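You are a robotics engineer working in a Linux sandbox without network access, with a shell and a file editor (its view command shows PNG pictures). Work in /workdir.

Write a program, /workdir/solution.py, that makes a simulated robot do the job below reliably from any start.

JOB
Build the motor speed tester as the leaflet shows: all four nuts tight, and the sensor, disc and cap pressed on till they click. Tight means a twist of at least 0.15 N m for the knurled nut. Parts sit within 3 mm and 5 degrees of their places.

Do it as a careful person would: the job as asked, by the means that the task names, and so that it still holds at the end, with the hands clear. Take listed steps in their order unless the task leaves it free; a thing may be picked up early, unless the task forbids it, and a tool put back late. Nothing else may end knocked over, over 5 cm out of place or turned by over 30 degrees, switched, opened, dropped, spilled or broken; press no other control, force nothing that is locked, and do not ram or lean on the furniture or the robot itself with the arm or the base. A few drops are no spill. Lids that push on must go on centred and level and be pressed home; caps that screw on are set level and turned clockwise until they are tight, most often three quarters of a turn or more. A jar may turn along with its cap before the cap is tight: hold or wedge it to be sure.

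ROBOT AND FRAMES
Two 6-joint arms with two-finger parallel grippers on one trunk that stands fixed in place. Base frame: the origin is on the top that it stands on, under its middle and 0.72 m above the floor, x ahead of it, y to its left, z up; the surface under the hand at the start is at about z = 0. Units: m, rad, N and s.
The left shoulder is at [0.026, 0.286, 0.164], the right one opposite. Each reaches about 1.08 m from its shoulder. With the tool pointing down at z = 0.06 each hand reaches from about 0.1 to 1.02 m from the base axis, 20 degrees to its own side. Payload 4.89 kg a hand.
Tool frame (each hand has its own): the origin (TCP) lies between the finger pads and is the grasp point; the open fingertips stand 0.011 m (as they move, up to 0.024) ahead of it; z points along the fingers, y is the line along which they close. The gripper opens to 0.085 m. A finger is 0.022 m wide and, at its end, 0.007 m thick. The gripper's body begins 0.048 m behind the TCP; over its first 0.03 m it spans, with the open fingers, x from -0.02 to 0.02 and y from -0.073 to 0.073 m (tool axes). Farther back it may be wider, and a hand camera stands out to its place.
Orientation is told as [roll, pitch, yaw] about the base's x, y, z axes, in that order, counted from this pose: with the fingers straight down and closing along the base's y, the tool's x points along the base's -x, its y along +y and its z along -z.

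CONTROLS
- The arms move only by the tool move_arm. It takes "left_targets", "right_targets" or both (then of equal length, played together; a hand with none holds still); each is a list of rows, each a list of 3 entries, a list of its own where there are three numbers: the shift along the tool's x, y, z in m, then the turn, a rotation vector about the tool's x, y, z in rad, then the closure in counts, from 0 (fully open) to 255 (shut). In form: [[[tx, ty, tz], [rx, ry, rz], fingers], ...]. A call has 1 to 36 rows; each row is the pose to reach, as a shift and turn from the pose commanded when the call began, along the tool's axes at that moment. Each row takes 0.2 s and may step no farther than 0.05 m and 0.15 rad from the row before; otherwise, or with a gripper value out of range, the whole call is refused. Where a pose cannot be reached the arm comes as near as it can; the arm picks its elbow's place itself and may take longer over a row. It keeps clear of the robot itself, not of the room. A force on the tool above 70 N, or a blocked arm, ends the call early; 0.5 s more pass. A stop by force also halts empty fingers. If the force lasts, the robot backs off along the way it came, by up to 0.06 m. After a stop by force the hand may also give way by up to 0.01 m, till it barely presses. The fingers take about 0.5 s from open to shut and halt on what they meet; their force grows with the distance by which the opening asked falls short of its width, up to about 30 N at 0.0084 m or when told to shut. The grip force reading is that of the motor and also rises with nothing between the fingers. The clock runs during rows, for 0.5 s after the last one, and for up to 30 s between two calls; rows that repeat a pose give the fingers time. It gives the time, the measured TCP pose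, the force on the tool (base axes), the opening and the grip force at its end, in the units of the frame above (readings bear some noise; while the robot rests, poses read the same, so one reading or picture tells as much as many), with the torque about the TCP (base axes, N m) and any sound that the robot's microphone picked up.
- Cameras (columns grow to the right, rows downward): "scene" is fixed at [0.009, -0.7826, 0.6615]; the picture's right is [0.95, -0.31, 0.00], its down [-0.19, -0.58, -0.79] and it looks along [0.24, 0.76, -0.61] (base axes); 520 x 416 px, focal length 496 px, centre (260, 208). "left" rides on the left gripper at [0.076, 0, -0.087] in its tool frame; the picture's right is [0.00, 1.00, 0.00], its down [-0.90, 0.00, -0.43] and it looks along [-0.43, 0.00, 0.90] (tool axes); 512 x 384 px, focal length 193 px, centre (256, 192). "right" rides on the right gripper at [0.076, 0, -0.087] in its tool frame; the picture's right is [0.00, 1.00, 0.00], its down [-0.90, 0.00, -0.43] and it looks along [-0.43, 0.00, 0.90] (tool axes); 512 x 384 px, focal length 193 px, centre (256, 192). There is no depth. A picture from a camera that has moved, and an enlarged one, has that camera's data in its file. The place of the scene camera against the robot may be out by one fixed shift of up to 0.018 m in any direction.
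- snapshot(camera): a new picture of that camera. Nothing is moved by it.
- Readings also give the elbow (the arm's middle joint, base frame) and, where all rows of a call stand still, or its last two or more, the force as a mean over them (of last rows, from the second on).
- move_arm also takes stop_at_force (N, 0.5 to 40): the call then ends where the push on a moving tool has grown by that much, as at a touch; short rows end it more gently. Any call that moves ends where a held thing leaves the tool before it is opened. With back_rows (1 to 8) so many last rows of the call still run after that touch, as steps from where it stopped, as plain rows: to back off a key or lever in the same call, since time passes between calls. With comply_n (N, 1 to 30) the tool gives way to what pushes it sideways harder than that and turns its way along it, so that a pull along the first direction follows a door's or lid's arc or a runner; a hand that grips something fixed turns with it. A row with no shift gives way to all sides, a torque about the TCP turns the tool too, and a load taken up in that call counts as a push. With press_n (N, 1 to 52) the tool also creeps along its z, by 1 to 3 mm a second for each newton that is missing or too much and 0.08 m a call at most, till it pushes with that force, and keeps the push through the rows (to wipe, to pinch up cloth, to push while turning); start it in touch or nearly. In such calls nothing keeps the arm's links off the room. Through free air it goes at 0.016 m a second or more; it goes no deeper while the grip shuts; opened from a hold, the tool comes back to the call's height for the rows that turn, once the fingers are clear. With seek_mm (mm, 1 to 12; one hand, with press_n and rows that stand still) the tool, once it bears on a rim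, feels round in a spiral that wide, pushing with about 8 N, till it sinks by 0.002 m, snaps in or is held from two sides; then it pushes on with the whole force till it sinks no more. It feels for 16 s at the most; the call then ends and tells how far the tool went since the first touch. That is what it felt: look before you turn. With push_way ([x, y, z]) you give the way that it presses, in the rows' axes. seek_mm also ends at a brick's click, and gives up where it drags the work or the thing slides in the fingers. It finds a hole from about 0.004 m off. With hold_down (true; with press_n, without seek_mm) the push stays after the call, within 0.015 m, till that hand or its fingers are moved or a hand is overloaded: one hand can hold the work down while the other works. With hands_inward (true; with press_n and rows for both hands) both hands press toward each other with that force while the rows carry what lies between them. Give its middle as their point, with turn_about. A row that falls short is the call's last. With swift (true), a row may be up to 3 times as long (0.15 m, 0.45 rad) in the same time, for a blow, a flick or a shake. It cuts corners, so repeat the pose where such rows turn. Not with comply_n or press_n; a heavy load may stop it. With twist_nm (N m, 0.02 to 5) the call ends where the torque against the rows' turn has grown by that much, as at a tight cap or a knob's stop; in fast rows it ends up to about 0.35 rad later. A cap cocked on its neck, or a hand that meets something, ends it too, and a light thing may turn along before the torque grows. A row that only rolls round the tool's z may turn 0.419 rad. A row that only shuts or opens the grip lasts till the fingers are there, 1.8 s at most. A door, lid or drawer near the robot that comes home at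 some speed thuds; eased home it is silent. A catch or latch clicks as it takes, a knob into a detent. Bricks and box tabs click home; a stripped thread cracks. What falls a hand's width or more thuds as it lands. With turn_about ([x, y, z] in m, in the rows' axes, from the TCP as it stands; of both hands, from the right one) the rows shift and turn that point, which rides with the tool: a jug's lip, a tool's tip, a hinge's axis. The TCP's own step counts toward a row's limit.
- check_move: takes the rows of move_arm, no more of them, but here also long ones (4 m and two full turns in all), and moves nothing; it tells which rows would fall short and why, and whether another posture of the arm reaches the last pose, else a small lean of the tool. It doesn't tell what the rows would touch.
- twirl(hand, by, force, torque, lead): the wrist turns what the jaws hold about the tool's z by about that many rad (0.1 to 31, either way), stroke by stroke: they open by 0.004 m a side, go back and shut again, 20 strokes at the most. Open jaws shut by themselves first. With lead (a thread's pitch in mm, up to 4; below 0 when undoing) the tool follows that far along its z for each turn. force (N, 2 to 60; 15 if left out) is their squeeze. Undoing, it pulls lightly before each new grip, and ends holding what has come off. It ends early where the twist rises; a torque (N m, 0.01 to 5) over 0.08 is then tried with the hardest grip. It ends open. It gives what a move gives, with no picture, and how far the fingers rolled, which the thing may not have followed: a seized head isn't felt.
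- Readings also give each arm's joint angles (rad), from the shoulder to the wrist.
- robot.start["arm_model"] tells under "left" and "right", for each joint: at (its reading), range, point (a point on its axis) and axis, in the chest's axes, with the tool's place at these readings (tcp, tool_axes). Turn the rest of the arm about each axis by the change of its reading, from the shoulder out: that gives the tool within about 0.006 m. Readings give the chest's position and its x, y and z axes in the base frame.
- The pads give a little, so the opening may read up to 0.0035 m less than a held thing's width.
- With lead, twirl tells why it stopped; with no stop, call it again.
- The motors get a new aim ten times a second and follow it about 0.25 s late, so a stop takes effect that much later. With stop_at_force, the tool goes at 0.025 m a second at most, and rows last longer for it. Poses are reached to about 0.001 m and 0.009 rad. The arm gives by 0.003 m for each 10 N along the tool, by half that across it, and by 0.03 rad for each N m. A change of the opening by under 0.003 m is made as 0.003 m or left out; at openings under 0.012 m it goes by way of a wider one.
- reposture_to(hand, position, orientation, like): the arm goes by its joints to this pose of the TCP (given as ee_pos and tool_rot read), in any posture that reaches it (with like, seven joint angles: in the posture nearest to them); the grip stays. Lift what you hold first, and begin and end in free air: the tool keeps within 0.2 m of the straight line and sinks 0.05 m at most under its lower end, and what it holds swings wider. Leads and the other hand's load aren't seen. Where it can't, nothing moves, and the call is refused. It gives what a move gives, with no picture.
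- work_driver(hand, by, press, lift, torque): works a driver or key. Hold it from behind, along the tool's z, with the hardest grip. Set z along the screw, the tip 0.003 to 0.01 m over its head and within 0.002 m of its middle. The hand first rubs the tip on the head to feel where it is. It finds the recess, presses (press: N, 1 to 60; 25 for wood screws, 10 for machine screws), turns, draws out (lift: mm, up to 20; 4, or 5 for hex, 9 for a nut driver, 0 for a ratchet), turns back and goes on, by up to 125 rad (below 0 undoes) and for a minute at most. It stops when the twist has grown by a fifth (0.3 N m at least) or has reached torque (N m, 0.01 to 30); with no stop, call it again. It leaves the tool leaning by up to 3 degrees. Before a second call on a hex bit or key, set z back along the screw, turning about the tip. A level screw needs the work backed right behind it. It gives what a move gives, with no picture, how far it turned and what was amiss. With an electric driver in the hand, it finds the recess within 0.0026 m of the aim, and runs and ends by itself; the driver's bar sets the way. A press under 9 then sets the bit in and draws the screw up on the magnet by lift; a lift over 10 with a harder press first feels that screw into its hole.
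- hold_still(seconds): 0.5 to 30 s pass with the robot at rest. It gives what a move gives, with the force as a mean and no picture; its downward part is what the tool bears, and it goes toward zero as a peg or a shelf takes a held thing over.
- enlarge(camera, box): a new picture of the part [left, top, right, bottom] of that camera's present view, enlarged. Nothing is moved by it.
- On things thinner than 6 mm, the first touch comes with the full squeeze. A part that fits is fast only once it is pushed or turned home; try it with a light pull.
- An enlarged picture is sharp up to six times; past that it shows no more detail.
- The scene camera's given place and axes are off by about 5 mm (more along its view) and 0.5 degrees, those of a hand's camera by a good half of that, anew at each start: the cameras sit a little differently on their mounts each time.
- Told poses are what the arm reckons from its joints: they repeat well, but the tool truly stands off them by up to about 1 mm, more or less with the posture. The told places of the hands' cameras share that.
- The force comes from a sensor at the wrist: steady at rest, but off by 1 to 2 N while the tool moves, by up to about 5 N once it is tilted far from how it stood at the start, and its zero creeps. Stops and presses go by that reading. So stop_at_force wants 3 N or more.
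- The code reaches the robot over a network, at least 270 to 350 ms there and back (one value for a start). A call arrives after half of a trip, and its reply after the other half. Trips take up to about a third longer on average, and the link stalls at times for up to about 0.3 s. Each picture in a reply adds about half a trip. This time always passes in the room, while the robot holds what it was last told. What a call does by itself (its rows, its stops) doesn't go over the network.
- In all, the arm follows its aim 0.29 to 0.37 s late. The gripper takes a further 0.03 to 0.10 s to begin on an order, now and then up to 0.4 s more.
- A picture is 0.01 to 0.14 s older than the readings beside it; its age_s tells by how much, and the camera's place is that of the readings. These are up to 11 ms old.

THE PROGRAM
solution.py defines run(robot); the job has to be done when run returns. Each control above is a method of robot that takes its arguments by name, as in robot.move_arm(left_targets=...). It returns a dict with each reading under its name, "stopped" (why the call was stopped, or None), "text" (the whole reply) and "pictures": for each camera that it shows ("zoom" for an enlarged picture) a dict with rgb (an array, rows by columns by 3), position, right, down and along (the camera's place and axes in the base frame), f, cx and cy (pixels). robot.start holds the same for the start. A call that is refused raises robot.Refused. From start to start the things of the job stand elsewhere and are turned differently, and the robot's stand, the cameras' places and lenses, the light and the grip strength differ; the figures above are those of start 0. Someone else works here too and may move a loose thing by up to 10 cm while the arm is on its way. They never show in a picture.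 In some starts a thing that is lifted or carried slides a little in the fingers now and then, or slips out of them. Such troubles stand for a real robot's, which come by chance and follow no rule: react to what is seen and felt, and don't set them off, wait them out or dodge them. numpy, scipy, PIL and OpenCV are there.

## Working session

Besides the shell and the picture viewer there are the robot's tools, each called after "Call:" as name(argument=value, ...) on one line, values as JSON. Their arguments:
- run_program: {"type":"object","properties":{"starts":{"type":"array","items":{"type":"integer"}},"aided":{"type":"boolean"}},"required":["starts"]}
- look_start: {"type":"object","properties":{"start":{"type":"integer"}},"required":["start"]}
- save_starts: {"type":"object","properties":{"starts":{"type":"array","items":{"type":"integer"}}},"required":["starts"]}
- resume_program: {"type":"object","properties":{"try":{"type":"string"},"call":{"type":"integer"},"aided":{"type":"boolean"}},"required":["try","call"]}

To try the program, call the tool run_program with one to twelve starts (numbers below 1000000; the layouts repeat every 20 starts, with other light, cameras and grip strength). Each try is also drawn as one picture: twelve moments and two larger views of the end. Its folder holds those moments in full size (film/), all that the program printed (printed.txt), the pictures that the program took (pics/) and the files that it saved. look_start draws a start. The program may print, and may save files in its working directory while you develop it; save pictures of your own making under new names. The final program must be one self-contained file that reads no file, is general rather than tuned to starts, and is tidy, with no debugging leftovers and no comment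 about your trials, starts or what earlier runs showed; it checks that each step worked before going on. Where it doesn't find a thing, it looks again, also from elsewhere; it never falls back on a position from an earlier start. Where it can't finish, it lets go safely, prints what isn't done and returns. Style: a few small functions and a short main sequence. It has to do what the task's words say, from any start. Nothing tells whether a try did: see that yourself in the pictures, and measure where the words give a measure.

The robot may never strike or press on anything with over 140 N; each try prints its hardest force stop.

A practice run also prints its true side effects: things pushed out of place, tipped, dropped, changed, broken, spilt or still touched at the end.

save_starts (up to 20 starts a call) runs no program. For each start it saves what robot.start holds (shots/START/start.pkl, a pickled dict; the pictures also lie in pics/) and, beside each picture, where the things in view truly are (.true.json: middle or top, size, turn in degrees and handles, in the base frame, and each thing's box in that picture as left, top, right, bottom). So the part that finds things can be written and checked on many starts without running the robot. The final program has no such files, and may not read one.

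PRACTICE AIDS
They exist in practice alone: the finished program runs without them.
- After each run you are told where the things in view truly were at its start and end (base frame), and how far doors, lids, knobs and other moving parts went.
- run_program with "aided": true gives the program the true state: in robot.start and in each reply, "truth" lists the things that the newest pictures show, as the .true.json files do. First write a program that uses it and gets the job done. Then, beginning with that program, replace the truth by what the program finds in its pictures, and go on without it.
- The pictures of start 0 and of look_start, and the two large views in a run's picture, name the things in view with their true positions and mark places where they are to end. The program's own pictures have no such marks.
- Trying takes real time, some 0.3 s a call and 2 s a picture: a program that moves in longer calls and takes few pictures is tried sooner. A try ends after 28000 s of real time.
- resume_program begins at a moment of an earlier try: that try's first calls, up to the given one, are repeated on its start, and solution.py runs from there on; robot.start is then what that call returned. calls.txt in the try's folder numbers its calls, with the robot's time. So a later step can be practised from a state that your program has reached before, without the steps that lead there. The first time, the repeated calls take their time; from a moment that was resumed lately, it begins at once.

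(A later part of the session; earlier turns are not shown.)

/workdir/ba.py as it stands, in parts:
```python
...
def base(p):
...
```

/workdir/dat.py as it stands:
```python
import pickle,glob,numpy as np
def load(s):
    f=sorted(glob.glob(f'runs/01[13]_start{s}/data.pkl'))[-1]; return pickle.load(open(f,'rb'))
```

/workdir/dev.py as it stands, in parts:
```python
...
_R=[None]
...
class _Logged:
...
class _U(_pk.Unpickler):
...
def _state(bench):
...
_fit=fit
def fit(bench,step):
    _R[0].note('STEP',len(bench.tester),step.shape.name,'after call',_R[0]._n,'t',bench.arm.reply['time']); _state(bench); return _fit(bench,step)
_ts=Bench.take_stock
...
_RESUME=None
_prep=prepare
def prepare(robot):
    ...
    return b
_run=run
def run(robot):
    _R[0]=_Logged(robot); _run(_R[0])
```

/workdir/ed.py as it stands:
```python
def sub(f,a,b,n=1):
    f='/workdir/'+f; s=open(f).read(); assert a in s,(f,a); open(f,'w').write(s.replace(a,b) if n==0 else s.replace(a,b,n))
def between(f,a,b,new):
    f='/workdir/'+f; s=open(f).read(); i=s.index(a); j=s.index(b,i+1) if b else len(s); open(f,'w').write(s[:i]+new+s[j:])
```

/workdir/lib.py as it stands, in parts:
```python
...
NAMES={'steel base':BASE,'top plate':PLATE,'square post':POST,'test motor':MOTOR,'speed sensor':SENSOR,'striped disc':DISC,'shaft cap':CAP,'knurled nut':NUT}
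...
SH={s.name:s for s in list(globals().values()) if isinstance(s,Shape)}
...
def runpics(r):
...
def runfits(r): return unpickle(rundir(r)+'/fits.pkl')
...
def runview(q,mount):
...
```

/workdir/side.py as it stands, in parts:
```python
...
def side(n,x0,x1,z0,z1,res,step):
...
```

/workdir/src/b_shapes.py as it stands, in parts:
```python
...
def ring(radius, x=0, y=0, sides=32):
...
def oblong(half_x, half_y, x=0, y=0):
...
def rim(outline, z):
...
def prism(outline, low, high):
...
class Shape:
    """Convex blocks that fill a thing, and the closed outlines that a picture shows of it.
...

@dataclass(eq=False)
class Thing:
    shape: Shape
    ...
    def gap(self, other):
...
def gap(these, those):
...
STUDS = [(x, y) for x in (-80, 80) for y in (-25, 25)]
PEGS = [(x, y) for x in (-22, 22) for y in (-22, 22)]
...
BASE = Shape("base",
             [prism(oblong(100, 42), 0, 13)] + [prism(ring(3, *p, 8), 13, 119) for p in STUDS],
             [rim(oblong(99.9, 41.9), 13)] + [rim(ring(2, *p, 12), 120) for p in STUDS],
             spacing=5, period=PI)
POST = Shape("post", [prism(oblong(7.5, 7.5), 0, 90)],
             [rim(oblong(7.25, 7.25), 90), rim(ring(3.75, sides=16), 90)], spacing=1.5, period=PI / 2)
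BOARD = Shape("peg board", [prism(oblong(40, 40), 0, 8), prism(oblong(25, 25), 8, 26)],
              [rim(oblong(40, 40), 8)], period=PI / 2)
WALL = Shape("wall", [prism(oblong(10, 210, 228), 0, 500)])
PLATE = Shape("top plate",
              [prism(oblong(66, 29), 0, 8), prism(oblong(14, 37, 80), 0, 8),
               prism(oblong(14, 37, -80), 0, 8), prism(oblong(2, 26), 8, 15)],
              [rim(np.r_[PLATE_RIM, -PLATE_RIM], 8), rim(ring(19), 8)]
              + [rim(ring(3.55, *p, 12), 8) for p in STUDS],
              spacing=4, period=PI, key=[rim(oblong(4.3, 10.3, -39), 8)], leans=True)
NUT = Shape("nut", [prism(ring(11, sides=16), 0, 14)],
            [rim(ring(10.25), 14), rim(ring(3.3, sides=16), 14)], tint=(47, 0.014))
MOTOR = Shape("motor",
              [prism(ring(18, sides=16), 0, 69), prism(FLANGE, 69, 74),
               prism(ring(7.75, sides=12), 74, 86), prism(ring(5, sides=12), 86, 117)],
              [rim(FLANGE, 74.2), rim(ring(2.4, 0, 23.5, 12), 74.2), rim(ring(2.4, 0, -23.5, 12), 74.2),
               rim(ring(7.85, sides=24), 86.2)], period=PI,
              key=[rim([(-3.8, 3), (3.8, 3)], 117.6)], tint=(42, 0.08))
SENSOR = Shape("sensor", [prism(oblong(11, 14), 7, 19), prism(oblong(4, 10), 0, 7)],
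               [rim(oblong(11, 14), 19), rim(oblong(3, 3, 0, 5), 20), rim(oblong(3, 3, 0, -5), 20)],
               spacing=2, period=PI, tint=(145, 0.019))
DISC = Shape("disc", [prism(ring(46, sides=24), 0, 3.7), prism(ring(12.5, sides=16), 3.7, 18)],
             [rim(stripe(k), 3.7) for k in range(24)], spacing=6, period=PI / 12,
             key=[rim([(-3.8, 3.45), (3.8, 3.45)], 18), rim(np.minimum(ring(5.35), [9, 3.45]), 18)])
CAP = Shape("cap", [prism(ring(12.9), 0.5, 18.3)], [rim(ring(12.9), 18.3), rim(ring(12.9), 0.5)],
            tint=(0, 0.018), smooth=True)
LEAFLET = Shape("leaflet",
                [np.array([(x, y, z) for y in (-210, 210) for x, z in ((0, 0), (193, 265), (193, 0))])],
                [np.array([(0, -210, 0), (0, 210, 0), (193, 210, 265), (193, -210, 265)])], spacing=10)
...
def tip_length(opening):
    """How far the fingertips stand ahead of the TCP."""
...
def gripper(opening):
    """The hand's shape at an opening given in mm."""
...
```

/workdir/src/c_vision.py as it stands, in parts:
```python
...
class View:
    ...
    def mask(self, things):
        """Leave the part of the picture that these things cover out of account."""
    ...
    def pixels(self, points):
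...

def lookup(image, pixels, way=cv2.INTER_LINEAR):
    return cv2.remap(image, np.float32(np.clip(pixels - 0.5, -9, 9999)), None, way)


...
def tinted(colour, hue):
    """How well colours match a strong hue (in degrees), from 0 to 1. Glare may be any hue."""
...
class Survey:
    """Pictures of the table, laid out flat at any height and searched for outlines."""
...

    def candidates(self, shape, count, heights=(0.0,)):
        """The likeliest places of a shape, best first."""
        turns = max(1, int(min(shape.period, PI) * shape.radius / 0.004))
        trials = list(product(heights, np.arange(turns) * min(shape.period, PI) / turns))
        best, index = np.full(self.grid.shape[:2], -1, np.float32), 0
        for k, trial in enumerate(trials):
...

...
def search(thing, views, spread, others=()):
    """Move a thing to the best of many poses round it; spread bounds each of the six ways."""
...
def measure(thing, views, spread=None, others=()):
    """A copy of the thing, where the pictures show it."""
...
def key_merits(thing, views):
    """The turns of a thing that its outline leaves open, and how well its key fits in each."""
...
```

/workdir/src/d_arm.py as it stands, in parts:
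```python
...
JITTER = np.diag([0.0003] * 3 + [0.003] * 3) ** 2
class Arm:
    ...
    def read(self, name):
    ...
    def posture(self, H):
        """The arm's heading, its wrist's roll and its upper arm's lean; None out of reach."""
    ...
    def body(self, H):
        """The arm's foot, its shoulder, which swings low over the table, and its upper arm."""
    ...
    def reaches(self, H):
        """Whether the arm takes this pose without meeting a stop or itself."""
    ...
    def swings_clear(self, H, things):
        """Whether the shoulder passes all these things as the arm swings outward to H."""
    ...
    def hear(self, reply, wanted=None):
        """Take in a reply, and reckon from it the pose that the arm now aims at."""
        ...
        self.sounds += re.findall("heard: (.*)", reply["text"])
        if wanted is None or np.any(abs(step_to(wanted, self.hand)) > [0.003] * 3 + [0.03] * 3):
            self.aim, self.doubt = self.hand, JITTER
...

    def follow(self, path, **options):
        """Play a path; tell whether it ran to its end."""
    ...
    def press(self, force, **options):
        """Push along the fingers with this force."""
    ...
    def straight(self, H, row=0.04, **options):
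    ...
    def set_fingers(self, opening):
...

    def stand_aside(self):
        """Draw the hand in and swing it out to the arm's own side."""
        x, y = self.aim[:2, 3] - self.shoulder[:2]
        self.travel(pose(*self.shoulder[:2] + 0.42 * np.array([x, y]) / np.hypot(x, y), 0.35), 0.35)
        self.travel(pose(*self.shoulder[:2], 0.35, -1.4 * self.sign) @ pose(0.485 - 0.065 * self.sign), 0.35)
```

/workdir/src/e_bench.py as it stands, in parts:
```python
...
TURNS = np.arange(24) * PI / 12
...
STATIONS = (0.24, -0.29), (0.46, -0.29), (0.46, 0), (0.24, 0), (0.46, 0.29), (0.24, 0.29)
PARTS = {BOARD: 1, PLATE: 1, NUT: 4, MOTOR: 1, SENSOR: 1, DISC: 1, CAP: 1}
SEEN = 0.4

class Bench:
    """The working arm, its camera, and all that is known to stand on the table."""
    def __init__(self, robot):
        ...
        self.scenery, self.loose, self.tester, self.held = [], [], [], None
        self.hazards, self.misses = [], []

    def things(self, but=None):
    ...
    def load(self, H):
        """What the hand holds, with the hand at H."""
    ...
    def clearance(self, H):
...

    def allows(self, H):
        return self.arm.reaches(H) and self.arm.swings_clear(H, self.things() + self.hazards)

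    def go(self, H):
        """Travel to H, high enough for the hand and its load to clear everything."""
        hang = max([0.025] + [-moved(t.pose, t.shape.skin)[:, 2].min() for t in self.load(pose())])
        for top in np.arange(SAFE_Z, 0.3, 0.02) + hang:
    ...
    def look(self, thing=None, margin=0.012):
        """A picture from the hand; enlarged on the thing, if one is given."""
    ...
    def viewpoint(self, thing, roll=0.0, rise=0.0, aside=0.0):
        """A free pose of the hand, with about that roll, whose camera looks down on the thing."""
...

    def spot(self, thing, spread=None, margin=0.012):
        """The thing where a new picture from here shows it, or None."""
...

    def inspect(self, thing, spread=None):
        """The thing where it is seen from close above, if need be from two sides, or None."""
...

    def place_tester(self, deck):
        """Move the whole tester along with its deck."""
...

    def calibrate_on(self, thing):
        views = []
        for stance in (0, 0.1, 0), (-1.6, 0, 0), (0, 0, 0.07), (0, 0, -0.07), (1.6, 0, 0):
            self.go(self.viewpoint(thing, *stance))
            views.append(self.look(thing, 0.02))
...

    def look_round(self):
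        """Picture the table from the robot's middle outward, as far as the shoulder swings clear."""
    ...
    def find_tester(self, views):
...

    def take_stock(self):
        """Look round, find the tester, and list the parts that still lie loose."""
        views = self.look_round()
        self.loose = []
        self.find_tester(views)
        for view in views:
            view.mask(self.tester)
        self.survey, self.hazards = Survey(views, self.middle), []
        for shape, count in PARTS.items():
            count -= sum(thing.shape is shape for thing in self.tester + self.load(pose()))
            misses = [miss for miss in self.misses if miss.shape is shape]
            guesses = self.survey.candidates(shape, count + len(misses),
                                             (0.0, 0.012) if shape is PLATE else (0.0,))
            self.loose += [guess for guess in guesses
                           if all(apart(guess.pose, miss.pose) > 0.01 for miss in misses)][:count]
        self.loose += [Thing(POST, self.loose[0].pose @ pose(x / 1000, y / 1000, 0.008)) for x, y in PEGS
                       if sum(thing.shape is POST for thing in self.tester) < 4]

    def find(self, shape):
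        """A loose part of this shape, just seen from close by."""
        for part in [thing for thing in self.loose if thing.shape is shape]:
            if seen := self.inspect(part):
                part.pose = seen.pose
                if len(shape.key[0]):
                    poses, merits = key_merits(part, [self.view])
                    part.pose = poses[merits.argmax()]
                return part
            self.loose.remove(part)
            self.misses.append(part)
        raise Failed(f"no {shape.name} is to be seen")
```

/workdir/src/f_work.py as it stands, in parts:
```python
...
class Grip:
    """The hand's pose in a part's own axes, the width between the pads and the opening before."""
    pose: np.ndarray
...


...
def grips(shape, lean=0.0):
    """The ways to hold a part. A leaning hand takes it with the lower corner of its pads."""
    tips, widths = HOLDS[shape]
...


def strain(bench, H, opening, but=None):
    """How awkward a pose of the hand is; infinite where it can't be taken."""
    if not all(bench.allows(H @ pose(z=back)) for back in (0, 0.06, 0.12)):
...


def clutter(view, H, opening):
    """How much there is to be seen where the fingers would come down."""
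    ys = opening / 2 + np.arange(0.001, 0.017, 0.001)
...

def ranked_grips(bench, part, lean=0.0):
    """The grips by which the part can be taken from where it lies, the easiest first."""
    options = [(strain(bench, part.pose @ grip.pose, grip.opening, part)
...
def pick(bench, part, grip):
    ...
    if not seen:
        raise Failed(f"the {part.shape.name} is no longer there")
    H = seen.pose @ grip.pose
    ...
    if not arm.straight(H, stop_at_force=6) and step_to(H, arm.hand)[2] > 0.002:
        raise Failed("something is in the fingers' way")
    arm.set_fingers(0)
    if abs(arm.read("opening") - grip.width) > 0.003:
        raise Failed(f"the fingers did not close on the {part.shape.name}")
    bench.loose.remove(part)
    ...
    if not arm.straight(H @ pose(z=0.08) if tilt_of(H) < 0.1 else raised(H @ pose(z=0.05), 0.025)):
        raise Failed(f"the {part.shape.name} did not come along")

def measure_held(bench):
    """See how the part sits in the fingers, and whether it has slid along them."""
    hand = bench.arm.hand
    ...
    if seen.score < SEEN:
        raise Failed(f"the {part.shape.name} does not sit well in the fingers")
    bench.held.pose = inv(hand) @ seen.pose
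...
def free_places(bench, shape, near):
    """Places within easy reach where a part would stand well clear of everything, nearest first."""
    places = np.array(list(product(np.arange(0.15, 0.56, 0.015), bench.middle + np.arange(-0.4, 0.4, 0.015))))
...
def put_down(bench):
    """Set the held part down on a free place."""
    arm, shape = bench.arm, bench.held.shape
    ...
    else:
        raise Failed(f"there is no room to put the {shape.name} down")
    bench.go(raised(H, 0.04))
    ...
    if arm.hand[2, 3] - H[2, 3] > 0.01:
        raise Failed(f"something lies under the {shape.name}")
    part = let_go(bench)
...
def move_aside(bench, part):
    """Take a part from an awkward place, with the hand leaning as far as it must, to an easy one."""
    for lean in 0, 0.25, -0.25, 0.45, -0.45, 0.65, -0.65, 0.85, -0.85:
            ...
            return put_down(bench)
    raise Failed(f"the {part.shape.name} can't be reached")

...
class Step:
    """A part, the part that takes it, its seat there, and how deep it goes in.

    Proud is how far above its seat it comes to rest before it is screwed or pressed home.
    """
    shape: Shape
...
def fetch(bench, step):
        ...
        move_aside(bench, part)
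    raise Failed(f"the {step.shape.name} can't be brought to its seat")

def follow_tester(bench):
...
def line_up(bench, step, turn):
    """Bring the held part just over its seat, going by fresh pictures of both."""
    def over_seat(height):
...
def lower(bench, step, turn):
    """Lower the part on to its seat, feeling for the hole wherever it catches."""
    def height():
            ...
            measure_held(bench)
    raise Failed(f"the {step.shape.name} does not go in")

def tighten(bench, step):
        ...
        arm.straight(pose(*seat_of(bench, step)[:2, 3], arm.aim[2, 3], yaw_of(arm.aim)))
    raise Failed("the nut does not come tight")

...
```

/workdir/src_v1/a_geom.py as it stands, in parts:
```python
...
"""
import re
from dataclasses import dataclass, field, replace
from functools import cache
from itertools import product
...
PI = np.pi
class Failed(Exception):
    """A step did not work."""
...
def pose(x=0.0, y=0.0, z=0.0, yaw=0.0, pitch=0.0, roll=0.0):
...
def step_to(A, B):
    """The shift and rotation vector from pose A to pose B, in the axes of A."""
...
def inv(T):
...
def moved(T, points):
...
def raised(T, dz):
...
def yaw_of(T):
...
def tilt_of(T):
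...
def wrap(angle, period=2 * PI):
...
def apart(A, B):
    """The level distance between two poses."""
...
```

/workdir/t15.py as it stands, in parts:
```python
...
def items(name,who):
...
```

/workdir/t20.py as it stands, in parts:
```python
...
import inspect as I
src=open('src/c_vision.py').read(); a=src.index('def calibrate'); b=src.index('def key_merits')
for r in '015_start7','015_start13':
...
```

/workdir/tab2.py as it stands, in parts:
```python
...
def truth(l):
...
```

```bash
cd /workdir && cat > t29.py <<'E'
from lib import *
import collections
V={'nut':[NUT,Shape("nut",[prism(ring(10.7,sides=32),3.5,13.4),prism(ring(8,sides=16),0,14)],[rim(ring(10.75),13.4),rim(ring(10.75),3.5),rim(ring(3.3,sides=16),14)],tint=(47,.014),smooth=True),
          Shape("nut",[prism(ring(10.7,sides=32),3.5,13.4)],[rim(ring(10.75),13.4),rim(ring(3.3,sides=16),14)],tint=(47,.014))],
   'post':[POST]+[Shape("post", [prism(oblong(7.5, 7.5), 0, 90)],[rim(oblong(a, a), 90), rim(ring(3.75, sides=16), 90)], spacing=1.5, period=PI / 2) for a in(7.4,)]}
R=collections.defaultdict(list)
for r in '018_start33','018_start27','018_start31','018_start32','018_start25':
    P=runpics(r)
    for f in runfits(r):
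        if f['name'] in V and f['score']>.5 and f['spread'][0]>0.001:
            kind='held' if f['who']=='measure_held' else 'placed' if f['before'][2,3]>0.012 else 'inspect' if f['spread'][0]>0.004 else 'pick'
            v=runview(P[f['n'][0]],f['mount']); o=[Thing(SH[o],p) for o,p in f['others'] if o in SH]
            for k,s in enumerate(V[f['name']]):
                m=measure(Thing(s,f['pose'],pivot=f['pivot']),[v],(0.003,0.003,0.008,0,0,min(.02,s.period)),o)
                R[f['name'],kind,k].append([*(step_to(f['pose']@f['pivot'],m.pose@f['pivot'])[:3]*1000),m.score])
for k in sorted(R): a=np.array(R[k]); print(k,len(a),a.mean(0).round(2),a.std(0).round(2),'z',a[:,2].min().round(1),a[:,2].max().round(1),'smin',a[:,3].min().round(2))
E
python3 t29.py
```

```text
Traceback (most recent call last):
  File "/workdir/t29.py", line 10, in <module>
    if f['name'] in V and f['score']>.5 and f['spread'][0]>0.001:
                                            ~~~~~~~~~~~^^^
TypeError: 'NoneType' object is not subscriptable
```

```bash
cd /workdir && sed -i "s/        if f\['name'\] in V and/        f['spread']=f['spread'] or (.006,)\n        if f['name'] in V and/" t29.py && python3 t29.py
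```

```text
('nut', 'held', 0) 12 [ 0.12  0.   -0.15  0.98] [0.3  0.01 0.39 0.03] z -0.8 0.4 smin 0.93
('nut', 'held', 1) 12 [ 1.13 -0.08 -1.36  0.87] [0.35 0.1  0.46 0.06] z -2.2 -0.6 smin 0.77
('nut', 'held', 2) 12 [ 3.8  -0.04 -4.39  0.82] [0.39 0.02 0.44 0.03] z -5.2 -3.8 smin 0.77
('nut', 'inspect', 0) 16 [-0.15 -0.18  2.7   0.94] [0.26 0.31 3.68 0.07] z -0.6 11.8 smin 0.79
('nut', 'inspect', 1) 16 [ 0.42  0.84 -8.62  0.82] [0.51 0.36 4.14 0.06] z -13.4 0.1 smin 0.68
('nut', 'inspect', 2) 16 [ 0.41  0.69 -7.96  0.92] [0.41 0.38 4.07 0.09] z -11.8 1.7 smin 0.73
('nut', 'pick', 0) 15 [ 0.06  0.05 -0.25  0.99] [0.13 0.14 0.31 0.02] z -0.6 0.5 smin 0.94
('nut', 'pick', 1) 15 [ 0.89  1.56 -4.77  0.83] [1.52 1.01 1.41 0.06] z -8.3 -2.6 smin 0.7
('nut', 'pick', 2) 15 [ 1.35  2.22 -6.61  0.85] [2.03 1.54 0.61 0.03] z -7.8 -5.0 smin 0.77
('nut', 'placed', 0) 12 [-0.33 -0.35  6.27  0.83] [0.32 0.35 0.46 0.05] z 5.6 7.1 smin 0.75
('nut', 'placed', 1) 12 [-0.08 -0.11  1.08  0.72] [0.11 0.09 0.6  0.07] z 0.3 2.4 smin 0.58
('nut', 'placed', 2) 12 [-0.07 -0.08  1.22  0.84] [0.09 0.07 0.64 0.05] z 0.3 2.3 smin 0.73
('post', 'held', 0) 20 [ 0.49  0.01 -0.57  0.95] [1.03 0.08 1.16 0.05] z -2.5 2.6 smin 0.82
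('post', 'held', 1) 20 [ 1.4   0.   -1.66  0.94] [1.33 0.11 1.47 0.06] z -4.0 1.0 smin 0.77
('post', 'inspect', 0) 20 [-0.24 -0.11  2.94  1.  ] [0.04 0.1  0.67 0.  ] z 1.5 3.9 smin 1.0
('post', 'inspect', 1) 20 [ 0.02 -0.03 -0.05  1.  ] [0.06 0.02 0.64 0.  ] z -1.1 1.0 smin 0.98
('post', 'pick', 0) 20 [-0.48  0.13  1.8   0.97] [0.59 0.92 1.16 0.05] z -1.6 3.1 smin 0.84
('post', 'pick', 1) 20 [ 0.08  0.26 -0.72  0.97] [0.26 0.79 1.37 0.07] z -4.7 0.6 smin 0.77
('post', 'placed', 0) 20 [-0.05 -0.02  2.03  0.98] [0.12 0.15 0.63 0.01] z 1.1 3.2 smin 0.96
('post', 'placed', 1) 20 [ 0.04  0.01 -0.96  0.98] [0.06 0.07 0.65 0.02] z -2.0 0.2 smin 0.94
```

```bash
cd /workdir && rm -rf src_v2 && cp -r src src_v2 && rm src/f_work.py && cat > src/f_hold.py <<'E'


# ---------------------------------------------------------------- taking hold and putting down

@dataclass
class Grip:
    """The hand's pose in a part's own axes, the width between the pads and the opening before."""
    pose: np.ndarray
    width: float
    opening: float


HOLDS = {  # where the fingertips meet, and the widths at even turns round the part
    BASE: ((0.08, 0, 0.086), [0.056] * 2),
    POST: ((0, 0, 0.068), [0.015] * 4),
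    PLATE: ((0, 0, 0.001), [0.058] * 2),
    NUT: ((0, 0, 0.003), [0.022] * 24),
    MOTOR: ((0, -0.001, 0.089), [0.008, 0.010] * 2),
    SENSOR: ((0, 0, 0.009), [0.028, 0.022] * 2),
    DISC: ((0, 0, 0.0055), [0.025] * 24),
    CAP: ((0, 0, 0.003), [0.026] * 24),
}
LEANS = 0, 0.25, -0.25, 0.45, -0.45, 0.65, -0.65, 0.85, -0.85


def grips(shape, lean=0.0):
    """The ways to hold a part. A leaning hand takes it with the lower corner of its pads."""
    tips, widths = HOLDS[shape]
    for (k, width), room in product(enumerate(widths), (0.014, 0.008)):
        corner = raised(pose(*tips, 2 * PI * k / len(widths), lean), 0.002 * abs(lean))
        yield Grip(corner @ pose(-0.007 * np.sign(lean), 0, tip_length(width)), width, width + room)


def strain(bench, H, opening, but=None):
    """How awkward a pose of the hand is; infinite where it can't be taken."""
    if not all(bench.allows(H @ pose(z=back)) for back in (0, 0.06, 0.12)):
        return np.inf
    hands = [Thing(gripper(round(1000 * opening)), H @ pose(z=back)) for back in (0, 0.04, 0.08)]
    room = gap(hands, bench.things(but))
    if room < 0.001 or moved(H, hands[0].shape.skin)[:, 2].min() < -0.002:
        return np.inf
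    return 0.01 / room + 0.1 * bench.arm.posture(H)[1] ** 2


def clutter(view, H, opening):
    """How much there is to be seen where the fingers would come down."""
    ys = opening / 2 + np.arange(0.001, 0.017, 0.001)
    spots = np.array(list(product(np.arange(-0.013, 0.014, 0.001), np.r_[-ys, ys], [-0.02])))
    return np.linalg.norm(lookup(view.field, view.pixels(moved(H, spots))[None]), axis=2).mean()


def ranked_grips(bench, part, lean=0.0):
    """The grips by which the part can be taken from where it lies, the easiest first."""
    options = [(strain(bench, part.pose @ grip.pose, grip.opening, part)
                + 8 * clutter(bench.view, part.pose @ grip.pose, grip.opening)
                + 0.006 / (grip.opening - grip.width), grip) for grip in grips(part.shape, lean)]
    return [grip for cost, grip in sorted(options, key=lambda option: option[0]) if cost < np.inf]


def grasp(bench, part, grip):
    """Close the fingers on a part, after a last look at it."""
    arm = bench.arm
    arm.opening = grip.opening
    bench.go(part.pose @ grip.pose @ pose(z=0.12))
    arm.straight(part.pose @ grip.pose @ pose(z=0.045))
    seen = bench.spot(part, (0.003, 0.003, 0, 0, 0, part.shape.play[5] / 4), least=GLIMPSED)
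    if not seen:
        raise Failed(f"the {part.shape.name} is no longer there")
    H = seen.pose @ grip.pose
    arm.straight(H @ pose(z=0.035))
    if not arm.straight(H, stop_at_force=6) and step_to(H, arm.hand)[2] > 0.002:
        raise Failed("something is in the fingers' way")
    arm.set_fingers(0)
    if abs(arm.read("opening") - grip.width) > 0.003:
        raise Failed(f"the fingers did not close on the {part.shape.name}")
    x, _, z = step_to(arm.hand, H)[:3]
    return Thing(part.shape, pose(x, 0, z) @ inv(grip.pose), pivot=grip.pose)


def pick(bench, part, grip):
    arm = bench.arm
    bench.held = grasp(bench, part, grip)
    bench.loose.remove(part)
    H = arm.aim
    arm.straight(raised(H, 0.025), stop_at_force=15)
    if not arm.straight(H @ pose(z=0.08) if tilt_of(H) < 0.1 else raised(H @ pose(z=0.05), 0.025)):
        raise Failed(f"the {part.shape.name} did not come along")


def measure_held(bench):
    """See how the part sits in the fingers, and whether it has slid along them."""
    hand = bench.arm.hand
    part = bench.load(hand)[0]
    views, turn = [bench.look(part)], min(0.02, part.shape.period)
    if part.shape in (POST, SENSOR):  # between the pads, their size does not tell their depth
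        seen = measure(part, views, (0.004, 0.002, 0, 0, 0, turn))
        if seen.score < GLIMPSED or step_to(part.pose @ part.pivot, seen.pose @ part.pivot)[0] < -0.0022:
            seen = measure(part, views, (0.0001, 0.002, 0.012, 0, 0, turn))
    else:
        seen = measure(part, views, (0.004, 0.003, 0.008, 0, 0.05 * (part.shape.radius > 0.04), turn))
    if seen.score < GLIMPSED:
        raise Failed(f"the {part.shape.name} does not sit well in the fingers")
    bench.held.pose = inv(hand) @ seen.pose


def let_go(bench):
    """Open the fingers a little and draw back."""
    bench.held = None
    bench.arm.set_fingers(bench.arm.read("opening") + 0.008)
    bench.arm.straight(bench.arm.aim @ pose(z=0.06), stop_at_force=20)


def free_places(bench, shape, near):
    """Places within easy reach where a part would stand well clear of everything, nearest first."""
    places = np.array(list(product(np.arange(0.15, 0.56, 0.015), bench.middle + np.arange(-0.4, 0.4, 0.015))))
    room = np.minimum(bench.survey.room(places) - shape.radius, 0.035)
    easy = np.linalg.norm(places - bench.arm.shoulder[:2], axis=1) > 0.28 + shape.radius
    cost = np.linalg.norm(places - near[:2, 3], axis=1) - 20 * room
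    for k in np.argsort(cost):
        if easy[k] and room[k] > 0.01:
            yield places[k]


def put_down(bench, keep_free=()):
    """Set the held part down on a free place."""
    arm, shape = bench.arm, bench.held.shape
    for place in free_places(bench, shape, arm.aim):
        hands = [pose(*place, 0, yaw) @ inv(bench.held.pose) for yaw in TURNS[::3]]
        if gap(bench.load(hands[0]), [*bench.things(), *keep_free]) > 0.025:
            strains = [strain(bench, H, arm.read("opening") + 0.008) for H in hands]
            H = hands[np.argmin(strains)]
            if min(strains) < np.inf and gap(bench.load(H), bench.things()) > 0.025:
                break
    else:
        raise Failed(f"there is no room to put the {shape.name} down")
    bench.go(raised(H, 0.04))
    arm.straight(raised(H, -0.005), stop_at_force=4)
    if arm.hand[2, 3] - H[2, 3] > 0.015:
        raise Failed(f"something lies under the {shape.name}")
    foot = bench.load(arm.hand)[0].pose
    let_go(bench)
    bench.loose.insert(0, Thing(shape, pose(*foot[:2, 3], 0, yaw_of(foot))))


def move_aside(bench, part, keep_free=()):
    """Take a part from an awkward place, with the hand leaning as far as it must, to an easy one."""
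    for lean in LEANS:
        for grip in ranked_grips(bench, part, lean):
            pick(bench, part, grip)
            return put_down(bench, keep_free)
    raise Failed(f"the {part.shape.name} can't be reached")


# ---------------------------------------------------------------- making room to work

def stud_reach(bench, base):
    """How far the nearest stud is from the arm's own axis, with the base at this pose."""
    return np.hypot(*(moved(base, rim(STUDS, 0) / 1000) - bench.arm.shoulder)[:, :2].T).min()


def drag_path(base, x, y, turn, count):
    """Poses of the base as its leading end is shifted and turned."""
    return [pose(x * part, y * part) @ base @ pose(0.08, yaw=turn * part) @ pose(-0.08)
            for part in np.linspace(1, 0, count, endpoint=False)][::-1]


def drag_options(bench, base):
    """The drags that bring all studs within easy reach, each with how far the base travels."""
    shifts, ends = np.arange(-0.15, 0.151, 0.015), [(0.1, 0, 0), (-0.1, 0, 0)]
    for drag in product(shifts, shifts, np.arange(-6, 7) * PI / 12):
        goal = drag_path(base, *drag, 1)[0]
        if 0.26 < stud_reach(bench, goal) < 0.29:
            yield np.linalg.norm(moved(goal, ends) - moved(base, ends), axis=1).mean(), drag


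def plan_drag(bench, base, grip):
    """The shortest drag past the fewest parts, and those parts."""
    small = [part for part in bench.loose if part.shape not in (BOARD, POST, PLATE)]
    big = [thing for thing in bench.things(but=base) if thing not in small]
    least, plan = np.inf, None
    for travel, drag in sorted(drag_options(bench, base.pose)):
        if travel > least:
            break
        swept = [Thing(BASE, P) for P in drag_path(base.pose, *drag, 6)]
        if gap(swept[-1:], big) < 0.029 or gap(swept, big) < 0.015:
            continue
        hands = [Thing(gripper(70), thing.pose @ grip.pose) for thing in swept]
        in_way = [part for part in small if gap(swept + hands, [part]) < 0.012]
        if (travel + 0.06 * len(in_way) < least and gap(hands, big) > 0.01
                and all(bench.arm.reaches(hand.pose) for hand in hands)):
            least, plan = travel + 0.06 * len(in_way), (drag, in_way)
    if not plan:
        raise Failed("there is no room to draw the base out")
    return plan


def draw_out(bench, base):
    """Drag the base by its two far studs to where the hand can stand upright over all of it."""
    base.pose = max((base.pose, base.pose @ pose(yaw=PI)),
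                    key=lambda P: apart(P @ pose(0.08), pose(*bench.arm.shoulder)))
    holds = ranked_grips(bench, base)
    if not holds:
        raise Failed("the base can't be reached")
    drag, in_way = plan_drag(bench, base, holds[0])
    bench.robot.note("DRAG", base, np.array(drag), *in_way)
    path = drag_path(base.pose, *drag, 3 + int(np.hypot(*drag[:2]) / 0.01 + abs(drag[2]) / 0.05))
    for part in in_way:
        move_aside(bench, bench.find([part]), [Thing(BASE, P) for P in path[::-3]])
    grasp(bench, base, holds[0])
    bench.arm.follow([raised(P @ holds[0].pose, 0.002) for P in [base.pose] + path] + [path[-1] @ holds[0].pose])
    base.pose = path[-1]
    let_go(bench)


def make_room(bench):
    """Clear the sweep of the arm's shoulder, and bring the base within easy reach."""
    outmost = pose(0.24, bench.middle - bench.arm.sign * 0.35, 0.3)
    for _ in range(4):
        motors = [part for part in bench.loose if part.shape is MOTOR]
        if not bench.arm.swings_clear(outmost, motors):
            move_aside(bench, bench.find(motors))
        elif stud_reach(bench, bench.deck().pose) < 0.245:
            draw_out(bench, bench.deck())
        else:
            return
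        bench.take_stock()
    raise Failed("the base stays too near the arm")
E
cat > src/g_build.py <<'E'


# ---------------------------------------------------------------- building

@dataclass
class Step:
    """A part, the part that takes it, its seat there, and how deep it goes in.

    Proud is how far above its seat it comes to rest before it is screwed or pressed home.
    """
    shape: Shape
    host: Shape
    seat: np.ndarray
    ways_round: int
    depth: float
    proud: float = 0.0


STEPS = ([Step(POST, BASE, pose(x / 1000, y / 1000, 0.014), 4, 0.106, 0.001) for x, y in STUDS]
         + [Step(PLATE, BASE, pose(z=0.104), 2, 0.016)]
         + [Step(NUT, BASE, pose(x / 1000, y / 1000, 0.112), 24, 0.008, 0.0055) for x, y in STUDS]
         + [Step(MOTOR, PLATE, pose(z=-0.061), 1, 0.076),
            Step(SENSOR, PLATE, pose(-0.039, 0, 0.001), 2, 0.007, 0.002),
            Step(DISC, MOTOR, pose(z=0.086), 1, 0.032, 0.002),
            Step(CAP, DISC, pose(z=0.018), 24, 0.014, 0.002)])
ATTEMPTS = 7


def seats(bench, step):
    """The poses in which the step's part may end."""
    host = next(thing for thing in bench.tester if thing.shape is step.host)
    return [host.pose @ step.seat @ pose(yaw=2 * PI * k / step.ways_round) for k in range(step.ways_round)]


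def nearest_seat(bench, step, P):
    return min(seats(bench, step), key=lambda seat: abs(yaw_of(inv(seat) @ P)))


def height(bench, step):
    """How far the held part is above its seat."""
    return (bench.load(bench.arm.hand)[0].pose - seats(bench, step)[0])[2, 3]


def easiest_seat(bench, step, hand, width):
    """The seat that is easiest to serve with the hand so placed on the part, or None."""
    options = [(strain(bench, seat @ hand, width + 0.008), seat) for seat in seats(bench, step)]
    cost, seat = min(options, key=lambda option: option[0])
    return seat if cost < np.inf else None


def fetch(bench, step):
    """Take up the step's part in such a way that it can go on its seat."""
    for _ in range(2):
        part = bench.find(bench.guesses(step.shape))
        for grip in ranked_grips(bench, part):
            if easiest_seat(bench, step, grip.pose, grip.width) is not None:
                return pick(bench, part, grip)
        move_aside(bench, part)
    raise Failed(f"the {step.shape.name} can't be brought to its seat")


def line_up(bench, step):
    """Bring the held part just over its seat, going by fresh pictures of both."""
    def over_seat(height):
        return raised(nearest_seat(bench, step, seat) @ inv(bench.held.pose), step.depth + height)

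    seat = easiest_seat(bench, step, inv(bench.held.pose), bench.arm.read("opening"))
    if seat is None:
        raise Failed(f"the {step.shape.name} can't be brought to its seat")
    H = over_seat(0.03)
    if step.shape.radius > 0.04:
        H = max((H @ pose(y=aside) for aside in (0.085, -0.085)),
                key=lambda P: bench.allows(P) * bench.clearance(P))
    bench.go(H)
    bench.follow_tester()
    measure_held(bench)
    if apart(H, over_seat(0)) > 0.01:
        bench.arm.straight(over_seat(0.03))
    bench.arm.straight(over_seat(0.005))


def lower(bench, step):
    """Lower the part on to its seat, feeling for the hole wherever it catches."""
    arm = bench.arm
    for _ in range(4):
        arm.straight(raised(arm.aim, -height(bench, step) - 0.004), stop_at_force=8)
        before = height(bench, step)
        bench.robot.note("LEFT", step.shape.name, (1000 * step_to(nearest_seat(bench, step, bench.load(arm.hand)[0].pose), bench.load(arm.hand)[0].pose)).round(1))
        if before < step.proud + 0.0025:
            return
        arm.press(15, seek_mm=4)
        bench.robot.note("SOUGHT", step.shape.name, (1000 * step_to(nearest_seat(bench, step, bench.load(arm.hand)[0].pose), bench.load(arm.hand)[0].pose)).round(1))
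        if before - height(bench, step) < 0.001:
            measure_held(bench)
    raise Failed(f"the {step.shape.name} does not go in")


def tighten(bench, step):
    """Run the nut down its stud until it is both down and tight."""
    arm = bench.arm
    for _ in range(6):
        arm.hear(bench.robot.twirl(hand=arm.side, by=31, torque=0.25, lead=1.0))
        bench.robot.note("TWIRLED", height(bench, step) * 1000, arm.reply["stopped"])
        if "twist" in (arm.reply["stopped"] or "") and height(bench, step) < 0.0025:
            return
        arm.straight(pose(*seats(bench, step)[0][:2, 3], arm.aim[2, 3], yaw_of(arm.aim)))
    raise Failed("the nut does not come tight")


def click_home(bench, step):
    """Press the held part on until it clicks."""
    arm = bench.arm
    for force in 35, 50:
        arm.press(force)
        bench.robot.note("PRESSED", step.shape.name, height(bench, step) * 1000, arm.sounds)
        if re.search("snap|click", " ".join(arm.sounds)):
            return
    raise Failed(f"the {step.shape.name} did not click")


def look_at_seat(bench, step):
    """The step's part as it is seen on its seat, or None."""
    part = Thing(step.shape, seats(bench, step)[0])
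    bench.loose.append(part)
    try:
        return bench.inspect(part, (0.004, 0.004, 0.008 * (step.shape is not NUT), 0, 0, step.shape.play[5]))
    finally:
        bench.loose.remove(part)


def take_at_seat(bench, step):
    """Take hold of the part again if it is on its seat already, and turn it square."""
    part = look_at_seat(bench, step)
    for grip in ranked_grips(bench, part) if part else []:
        bench.held = grasp(bench, part, grip)
        seat = nearest_seat(bench, step, part.pose)
        if abs(yaw_of(inv(seat) @ part.pose)) > 0.03 and step.ways_round < 24:
            bench.arm.straight(raised(seat, height(bench, step)) @ inv(bench.held.pose))
        return True
    return False


def confirm(bench, step, foot):
    """See that the part, let go of at this pose, sits in its place; then count it to the tester."""
    part = look_at_seat(bench, step)
    if not part:
        raise Failed(f"the {step.shape.name} is not on its seat")
    bench.follow_tester()
    seat = nearest_seat(bench, step, foot)
    miss = step_to(seat, part.pose)
    askew = wrap(miss[5], step.shape.period) if step.shape.period else 0
    bench.robot.note("CONFIRM", step.shape.name, (miss[:3] * 1000).round(1), np.degrees(askew).round(1))
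    if np.hypot(*miss[:2]) > 0.0027 or abs(miss[2]) > 0.003 or abs(askew) > 0.06:
        raise Failed(f"the {step.shape.name} does not sit true")
    bench.tester.append(Thing(step.shape, seat @ pose(*miss[:2], 0, askew)))


def fit(bench, step, again):
    """Take the step's part, set it on its seat, make it fast, and see that it sits there."""
    if bench.held or not (again and take_at_seat(bench, step)):
        if not bench.held:
            fetch(bench, step)
        line_up(bench, step)
        bench.arm.sounds.clear()
    lower(bench, step)
    foot = bench.load(bench.arm.hand)[0].pose
    if step.shape is NUT:
        tighten(bench, step)
    if step.shape in (SENSOR, DISC, CAP):
        click_home(bench, step)
    let_go(bench)
    confirm(bench, step, foot)


def back_off(bench):
    """Draw the hand back, letting go of whatever does not come along."""
    arm = bench.arm
    with suppress(Failed):
        if bench.held and arm.read("opening") > 0.003:
            if arm.straight(raised(arm.aim, 0.04), stop_at_force=12):
                return
    let_go(bench)


def persist(bench, work):
    """Do a piece of work; when it goes amiss, draw back, look round and try it again."""
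    for attempt in range(ATTEMPTS):
        try:
            if attempt:
                back_off(bench)
            if attempt or not bench.survey:
                bench.take_stock()
            if bench.held and attempt % 2 == 0:
                put_down(bench)
            return work(attempt > 0)
        except (Failed, bench.robot.Refused) as trouble:
            print(f"Amiss: {trouble}.")
    raise Failed("it went amiss too often")


def withdraw(bench):
    """Put down what the hand still holds, and lift the hand clear."""
    with suppress(Failed, bench.robot.Refused):
        back_off(bench)
        if bench.held:
            put_down(bench)
        bench.go(bench.viewpoint(bench.deck(), rise=0.1) if bench.tester else bench.arm.aim)


def prepare(robot):
    bench = Bench(robot)
    bench.idle.stand_aside()
    persist(bench, lambda again: make_room(bench))
    return bench


def run(robot):
    bench = prepare(robot)
    try:
        for step in STEPS[len(bench.tester) - 1:]:
            persist(bench, partial(fit, bench, step))
        print("The speed tester is built.")
    except Failed:
        print("Not done:", ", ".join(step.shape.name for step in STEPS[len(bench.tester) - 1:]))
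    withdraw(bench)
E
python3 - <<'E'
from ed import *
sub('src/a_geom.py','import re\n','import re\nfrom contextlib import suppress\n')
sub('src/a_geom.py','from functools import cache','from functools import cache, partial')
sub('src/b_shapes.py','oblong(7.25, 7.25)','oblong(7.35, 7.35)')
sub('src/d_arm.py','''        if wanted is None or np.any(''','''        if "left the tool" in (reply["stopped"] or ""):
            self.aim, self.doubt = self.hand, JITTER
            raise Failed("the part slipped out of the fingers")
        if wanted is None or np.any(''')
f='src/e_bench.py'
sub(f,'SEEN = 0.4','SEEN, GLIMPSED = 0.65, 0.4')
sub(f,'self.hazards, self.misses = [], []','self.hazards, self.survey, self.view, self.rounds = [], None, None, 0')
between(f,'    def allows','    def go','''    def allows(self, H):
        """Whether the arm, with its load, can take this pose."""
        return (self.arm.reaches(H) and gap(self.load(H), self.arm.body(H)) > 0.02
                and self.arm.swings_clear(H, self.things() + self.hazards))

''')
between(f,'    def spot','    def inspect','''    def spot(self, thing, spread=None, margin=0.012, least=SEEN):
        """The thing where a new picture from here shows it, or None."""
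        self.view = self.look(thing, margin)
        seen = measure(thing, [self.view], spread, self.things(but=thing) + self.load(self.arm.hand))
        return seen if seen.score > least and self.view.shows_colour(seen) else None

''')
sub(f,'''    def calibrate_on''','''    def follow_tester(self):
        deck = self.spot(self.deck(), (0.004, 0.004, 0.002, 0, 0, 0.03), least=GLIMPSED)
        if not deck:
            raise Failed("the tester is not where it was")
        self.place_tester(deck)

    def calibrate_on''')
sub(f,'''        views = []
        for x, y in STATIONS:
''','''        views, shift = [], 0.03 * np.sin(np.array([2, 1]) * self.rounds)
        self.rounds += 1
        for x, y in STATIONS + shift:
''')
between(f,'    def take_stock',None,'''    def take_stock(self):
        """Look round, find the tester, and list the parts that still lie loose."""
        views = self.look_round()
        posts = [part for part in self.loose if part.shape is POST and part.pose[2, 3] < 0.004]
        self.loose = []
        self.find_tester(views)
        for view in views:
            view.mask(self.tester)
        self.survey, self.hazards = Survey(views, self.middle), []
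        taken = [thing.shape for thing in self.tester + self.load(pose())]
        for shape, count in PARTS.items():
            self.loose += self.survey.candidates(shape, count - taken.count(shape))
        if taken.count(POST) < 4:
            self.loose += posts + [Thing(POST, self.loose[0].pose @ pose(x / 1000, y / 1000, 0.008))
                                   for x, y in PEGS]

    def guesses(self, shape):
        """Where parts of this shape are believed to lie, and then where else they might."""
        known = [part for part in self.loose if part.shape is shape]
        yield from known
        for guess in self.survey.candidates(shape, len(known) + 2):
            if guess.score > 0.3 and all(apart(guess.pose, part.pose) > 0.01 for part in known):
                self.loose.append(guess)
                yield guess

    def find(self, guesses):
        """The first of these loose parts that is truly there, as seen from close by."""
        for part in guesses:
            if seen := self.inspect(part):
                part.pose = seen.pose
                if len(part.shape.key[0]):
                    poses, merits = key_merits(part, [self.view])
                    part.pose = poses[merits.argmax()]
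                return part
            self.loose.remove(part)
        raise Failed("the part is not where it was")
''')
f='src/c_vision.py'
sub(f,'''

def lookup(''','''
    def shows_colour(self, thing):
        """Whether a smooth thing, whose outline alone tells little, has its tint here."""
        if not thing.shape.smooth:
            return True
        hue, z = thing.shape.tint
        spots = self.pixels(moved(thing.pose, rim(ring(0.007), z)))
        return tinted(lookup(self.colour, spots[None]), hue).mean() > 0.5


def lookup(''')
sub(f,'''    def candidates(self, shape, count, heights=(0.0,)):
        """The likeliest places of a shape, best first."""
''','''    def candidates(self, shape, count, heights=None):
        """The likeliest places of a shape, best first."""
        if count < 1:
            return []
        heights = heights or ((0.0, 0.012) if shape is PLATE else (0.0,))
''')
s=open('dev.py').read()
s=s.replace('''def fit(bench,step):
    _R[0].note('STEP',len(bench.tester),step.shape.name,'after call',_R[0]._n,'t',bench.arm.reply['time']); _state(bench); return _fit(bench,step)''','''def fit(bench,step,again):
    _R[0].note('STEP',len(bench.tester),step.shape.name,'after call',_R[0]._n,'t',bench.arm.reply['time']); _state(bench)
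    if _STOP and len(bench.tester)>=_STOP: raise _Stop
    return _fit(bench,step,again)
class _Stop(Exception): pass
_STOP=None''')
s=s.replace('''    _R[0]=_Logged(robot); _run(_R[0])''','''    _R[0]=_Logged(robot)
    with suppress(_Stop): _run(_R[0])''')
open('dev.py','w').write(s)
E
cat > build.sh <<'E'
#!/bin/sh
# [STOP=k] ./build.sh [final | RUN CALL (embed that state for resume_program)] ; STOP=k ends before step k
cd /workdir
if [ "$1" = final ]; then cat src/*.py | grep -v 'robot.note(' > solution.py; else cat src/*.py dev.py > solution.py; fi
if [ -n "$2" ]; then echo "_RESUME=($2,'$(base64 -w0 runs/$1/state_$2.z)')" >> solution.py; fi
if [ -n "$STOP" ]; then echo "_STOP=$STOP" >> solution.py; fi
if [ -n "$EXTRA" ]; then cat $EXTRA >> solution.py; fi
python3 -c "import solution"
E
./build.sh && cat > t30.py <<'E'
# offline: plan drags from the truth
from lib import *
from tab2 import truth
class R(FakeRobot):
    def note(s,*a): pass
def mkbench(l):
    b=Bench(R(l)); T=truth(l)
    for t in T:
        P=pose(*t['centre'][:2],t['foot_top_z'][0],np.radians(t['yaw']))
        if t['name']=='steel base': b.tester=[Thing(BASE,P)]
        elif t['name'] in NAMES: b.loose.append(Thing(NAMES[t['name']],P))
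        elif 'leaflet' in t['name']:
            P=pose(t['centre'][0]-.0965,t['centre'][1]); b.scenery+=[Thing(LEAFLET,P),Thing(WALL,P)]
    ps=[t.pose for t in b.loose if t.shape is POST]
    b.loose.insert(0,Thing(BOARD,pose(*np.mean([p[:2,3] for p in ps],0),0,yaw_of(ps[0]))))
    b.view=b.lens; return b
if __name__=='__main__':
  for l in 1,6,10,5:
    b=mkbench(l); base=b.deck(); t0=time.time()
    if l==10: b.loose=[t for t in b.loose if t.shape is not MOTOR]
    base.pose = max((base.pose, base.pose @ pose(yaw=PI)),key=lambda P: apart(P @ pose(0.08), pose(*b.arm.shoulder)))
    holds=ranked_grips(b,base); drag,w=plan_drag(b,base,holds[0]); g=drag_path(base.pose,*drag,1)[0]
    print(l,len(holds),round(stud_reach(b,base.pose),3),np.round(drag,3),[(p.shape.name,p.pose[:2,3]) for p in w],g[:2,3],np.degrees(yaw_of(g)).round(),round(time.time()-t0))
E
python3 t30.py
```

```text
1 4 0.126 [ 0.015 -0.03  -1.047] [('nut', array([0.309, 0.564]))] [0.3375 0.4826] -76.0 1
6 4 0.22 [-0.    -0.     0.262] [] [0.3163 0.5219] 111.0 0
10 2 0.19 [-0.03  -0.     0.785] [] [0.3447 0.4846] 96.0 0
5 4 0.24 [-0.015 -0.     0.262] [] [0.3369 0.4675] 99.0 0
```

```bash
cd /workdir && python3 - <<'E'
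from ed import *
f='src/g_build.py'
sub(f,'@dataclass\nclass Step','@dataclass(eq=False)\nclass Step')
between(f,'STEPS = (','         + [Step(NUT','''POST_STEPS = [Step(POST, BASE, pose(x / 1000, y / 1000, 0.014), 4, 0.106, 0.001) for x, y in STUDS]
STEPS = (POST_STEPS + [Step(PLATE, BASE, pose(z=0.104), 2, 0.016)]
''')
between(f,'def look_at_seat','def take_at_seat','''def look_at_seat(bench, step):
    """The step's part as it is seen on its seat, or None."""
    shape = step.shape
    bench.tester.append(Thing(shape, seats(bench, step)[0]))
    try:
        part = bench.inspect(bench.tester[-1], (0.004, 0.004, 0.008 * (shape is not NUT), 0, 0, shape.play[5]))
        if part and shape is not PLATE:
            bench.follow_tester()
        return part
    finally:
        bench.tester.pop()


''')
between(f,'def confirm',None,'''def confirm(bench, step, foot):
    """See that the part, let go of at this pose, sits in its place; then count it to the tester."""
    part = look_at_seat(bench, step)
    if not part:
        raise Failed(f"the {step.shape.name} is not on its seat")
    seat = nearest_seat(bench, step, foot)
    miss = step_to(seat, part.pose)
    askew = wrap(miss[5], step.shape.period) if step.shape.period else 0
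    bench.robot.note("CONFIRM", step.shape.name, (miss[:3] * 1000).round(1), np.degrees(askew).round(1))
    if np.hypot(*miss[:2]) > 0.0027 or abs(miss[2]) > 0.003 or abs(askew) > 0.055:
        raise Failed(f"the {step.shape.name} does not sit true")
    bench.tester.append(Thing(step.shape, seat @ pose(*miss[:2], 0, askew)))
    bench.arm.sounds.clear()


def turned_posts(bench):
    """The steps whose posts no longer stand square, before the plate covers them."""
    bench.go(bench.viewpoint(bench.deck()))
    bench.follow_tester()
    for step in POST_STEPS:
        seat = seats(bench, step)[0]
        post = min(bench.tester, key=lambda thing: apart(thing.pose, seat))
        seen = bench.spot(post, (0.003, 0.003, 0, 0, 0, 0.7), least=GLIMPSED)
        if not seen or abs(wrap(yaw_of(inv(seat) @ seen.pose), PI / 2)) > 0.07:
            bench.tester.remove(post)
            return [step]
    return []


def fit(bench, step, again):
    """Take the step's part, set it on its seat, make it fast, and see that it sits there."""
    if bench.held or not (again and take_at_seat(bench, step)):
        if not bench.held:
            fetch(bench, step)
        line_up(bench, step)
        bench.arm.sounds.clear()
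    lower(bench, step)
    foot = bench.load(bench.arm.hand)[0].pose
    if step.shape is NUT:
        tighten(bench, step)
    if step.shape in (SENSOR, DISC, CAP):
        click_home(bench, step)
    let_go(bench)
    confirm(bench, step, foot)


def back_off(bench):
    """Draw the hand back, letting go of whatever does not come along."""
    arm = bench.arm
    with suppress(Failed):
        if bench.held and arm.read("opening") > 0.003:
            if arm.straight(raised(arm.aim, 0.04), stop_at_force=12):
                return
    let_go(bench)


def get_ready(bench, mishaps):
    """Know how things stand. After a mishap, draw back and look round anew."""
    if mishaps:
        back_off(bench)
    if mishaps or not bench.survey:
        bench.idle.stand_aside()
        bench.take_stock()
    if bench.held and mishaps % 2 == 0:
        put_down(bench)
    if not bench.held:
        make_room(bench)


def withdraw(bench):
    """Put down what the hand still holds, and lift the hand clear."""
    with suppress(Failed, bench.robot.Refused):
        back_off(bench)
        if bench.held:
            put_down(bench)
        bench.arm.travel(bench.arm.aim @ pose(z=0.03), 0.25)


def run(robot):
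    bench, todo, begun, mishaps = Bench(robot), list(STEPS), [], 0
    while todo and mishaps < ATTEMPTS and len(begun) < 3 * len(STEPS):
        try:
            get_ready(bench, mishaps)
            if todo[0].shape is PLATE and not bench.held:
                todo[:0] = turned_posts(bench)
            begun.append(todo[0])
            fit(bench, todo[0], again=begun.count(todo[0]) > 1)
            todo, mishaps = todo[1:], 0
        except (Failed, robot.Refused) as trouble:
            print(f"While at the {todo[0].shape.name}: {trouble}.")
            mishaps += 1
    withdraw(bench)
    print("Not fitted: " + ", ".join(step.shape.name for step in todo) if todo else "The tester is built.")
''')
sub(f,'''        bench.arm.travel(bench.arm.aim @ pose(z=0.03), 0.25)''','''        bench.arm.straight(raised(bench.arm.aim, max(0, 0.28 - bench.arm.aim[2, 3])))''')
sub('src/f_hold.py','elif stud_reach(bench, bench.deck().pose) < 0.245:','elif len(bench.tester) == 1 and stud_reach(bench, bench.deck().pose) < 0.245:')
between('src/d_arm.py','    def stand_aside',None,'''    def stand_aside(self):
        """Draw the hand in and swing it out to the arm's own side."""
        rest = pose(*self.shoulder[:2], 0.35, -1.4 * self.sign) @ pose(0.485 - 0.065 * self.sign)
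        if apart(self.aim, rest) > 0.02:
            way = self.aim[:2, 3] - self.shoulder[:2]
            self.travel(pose(*self.shoulder[:2] + 0.42 * way / np.hypot(*way), 0.35), 0.35)
            self.travel(rest, 0.35)
''')
between('dev.py','_prep=prepare','_run=run','''_Bench=Bench
_binit=Bench.__init__
def _bi(s,robot):
    if _RESUME is None: return _binit(s,robot)
    import io,zlib,base64
    b=_U(io.BytesIO(zlib.decompress(base64.b64decode(_RESUME[1])))).load(); robot._n=_RESUME[0]
    b.arm.reply=b.idle.reply=robot.start; robot.last={k:v for k,v in robot.start.items() if k.startswith(('left_','right_'))}
    s.__dict__.update(b.__dict__); s.__dict__.setdefault('rounds',1); STEPS[:]=STEPS[len(s.tester)-1:]
    for t in s.loose+s.tester:
        pass
    if not hasattr(s.survey,'views') or not s.survey.views: s.take_stock()
Bench.__init__=_bi
''')
sub('dev.py','''    for t in s.loose+s.tester:
        pass
''','')
E
./build.sh; for w in inspect follow_tester pick find_tester; do grep -h "^## M $w " runs/018*/log.txt runs/017*/log.txt | sed -E 's/.*<([a-z ]+) \[.* s([0-9.]+)>.*/\1 \2/' | sort | awk -v w=$w '{k=$0; sub(/ [0-9.]+$/,"",k); if(c[k]++<4) s[k]=s[k]" "$NF} END{for(k in s) printf "%s %s(%d):%s | ",w,k,c[k],s[k]; print ""}'; done
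```

```text
inspect cap(4): 0.95 0.95 1.00 1.00 | inspect nut(16): 0.60 0.69 0.73 0.73 | inspect base(10): 0.62 0.83 0.86 0.89 | inspect top plate(12): 0.96 0.97 0.99 1.00 | inspect motor(5): 0.85 0.88 0.89 0.92 | inspect sensor(3): 1.00 1.00 1.00 | inspect disc(3): 1.00 1.00 1.00 | inspect post(44): 0.80 0.82 0.82 0.89 | 
follow_tester base(70): 0.00 0.00 0.77 0.79 | follow_tester top plate(53): 0.86 0.88 0.93 0.93 | 
pick cap(4): 0.00 0.72 0.73 1.00 | pick nut(16): 0.00 0.96 0.98 1.00 | pick top plate(8): 0.99 1.00 1.00 1.00 | pick motor(5): 0.69 0.78 0.80 0.80 | pick sensor(3): 0.80 0.88 0.91 | pick disc(3): 0.98 1.00 1.00 | pick post(32): 0.71 0.80 0.80 0.89 | 
```

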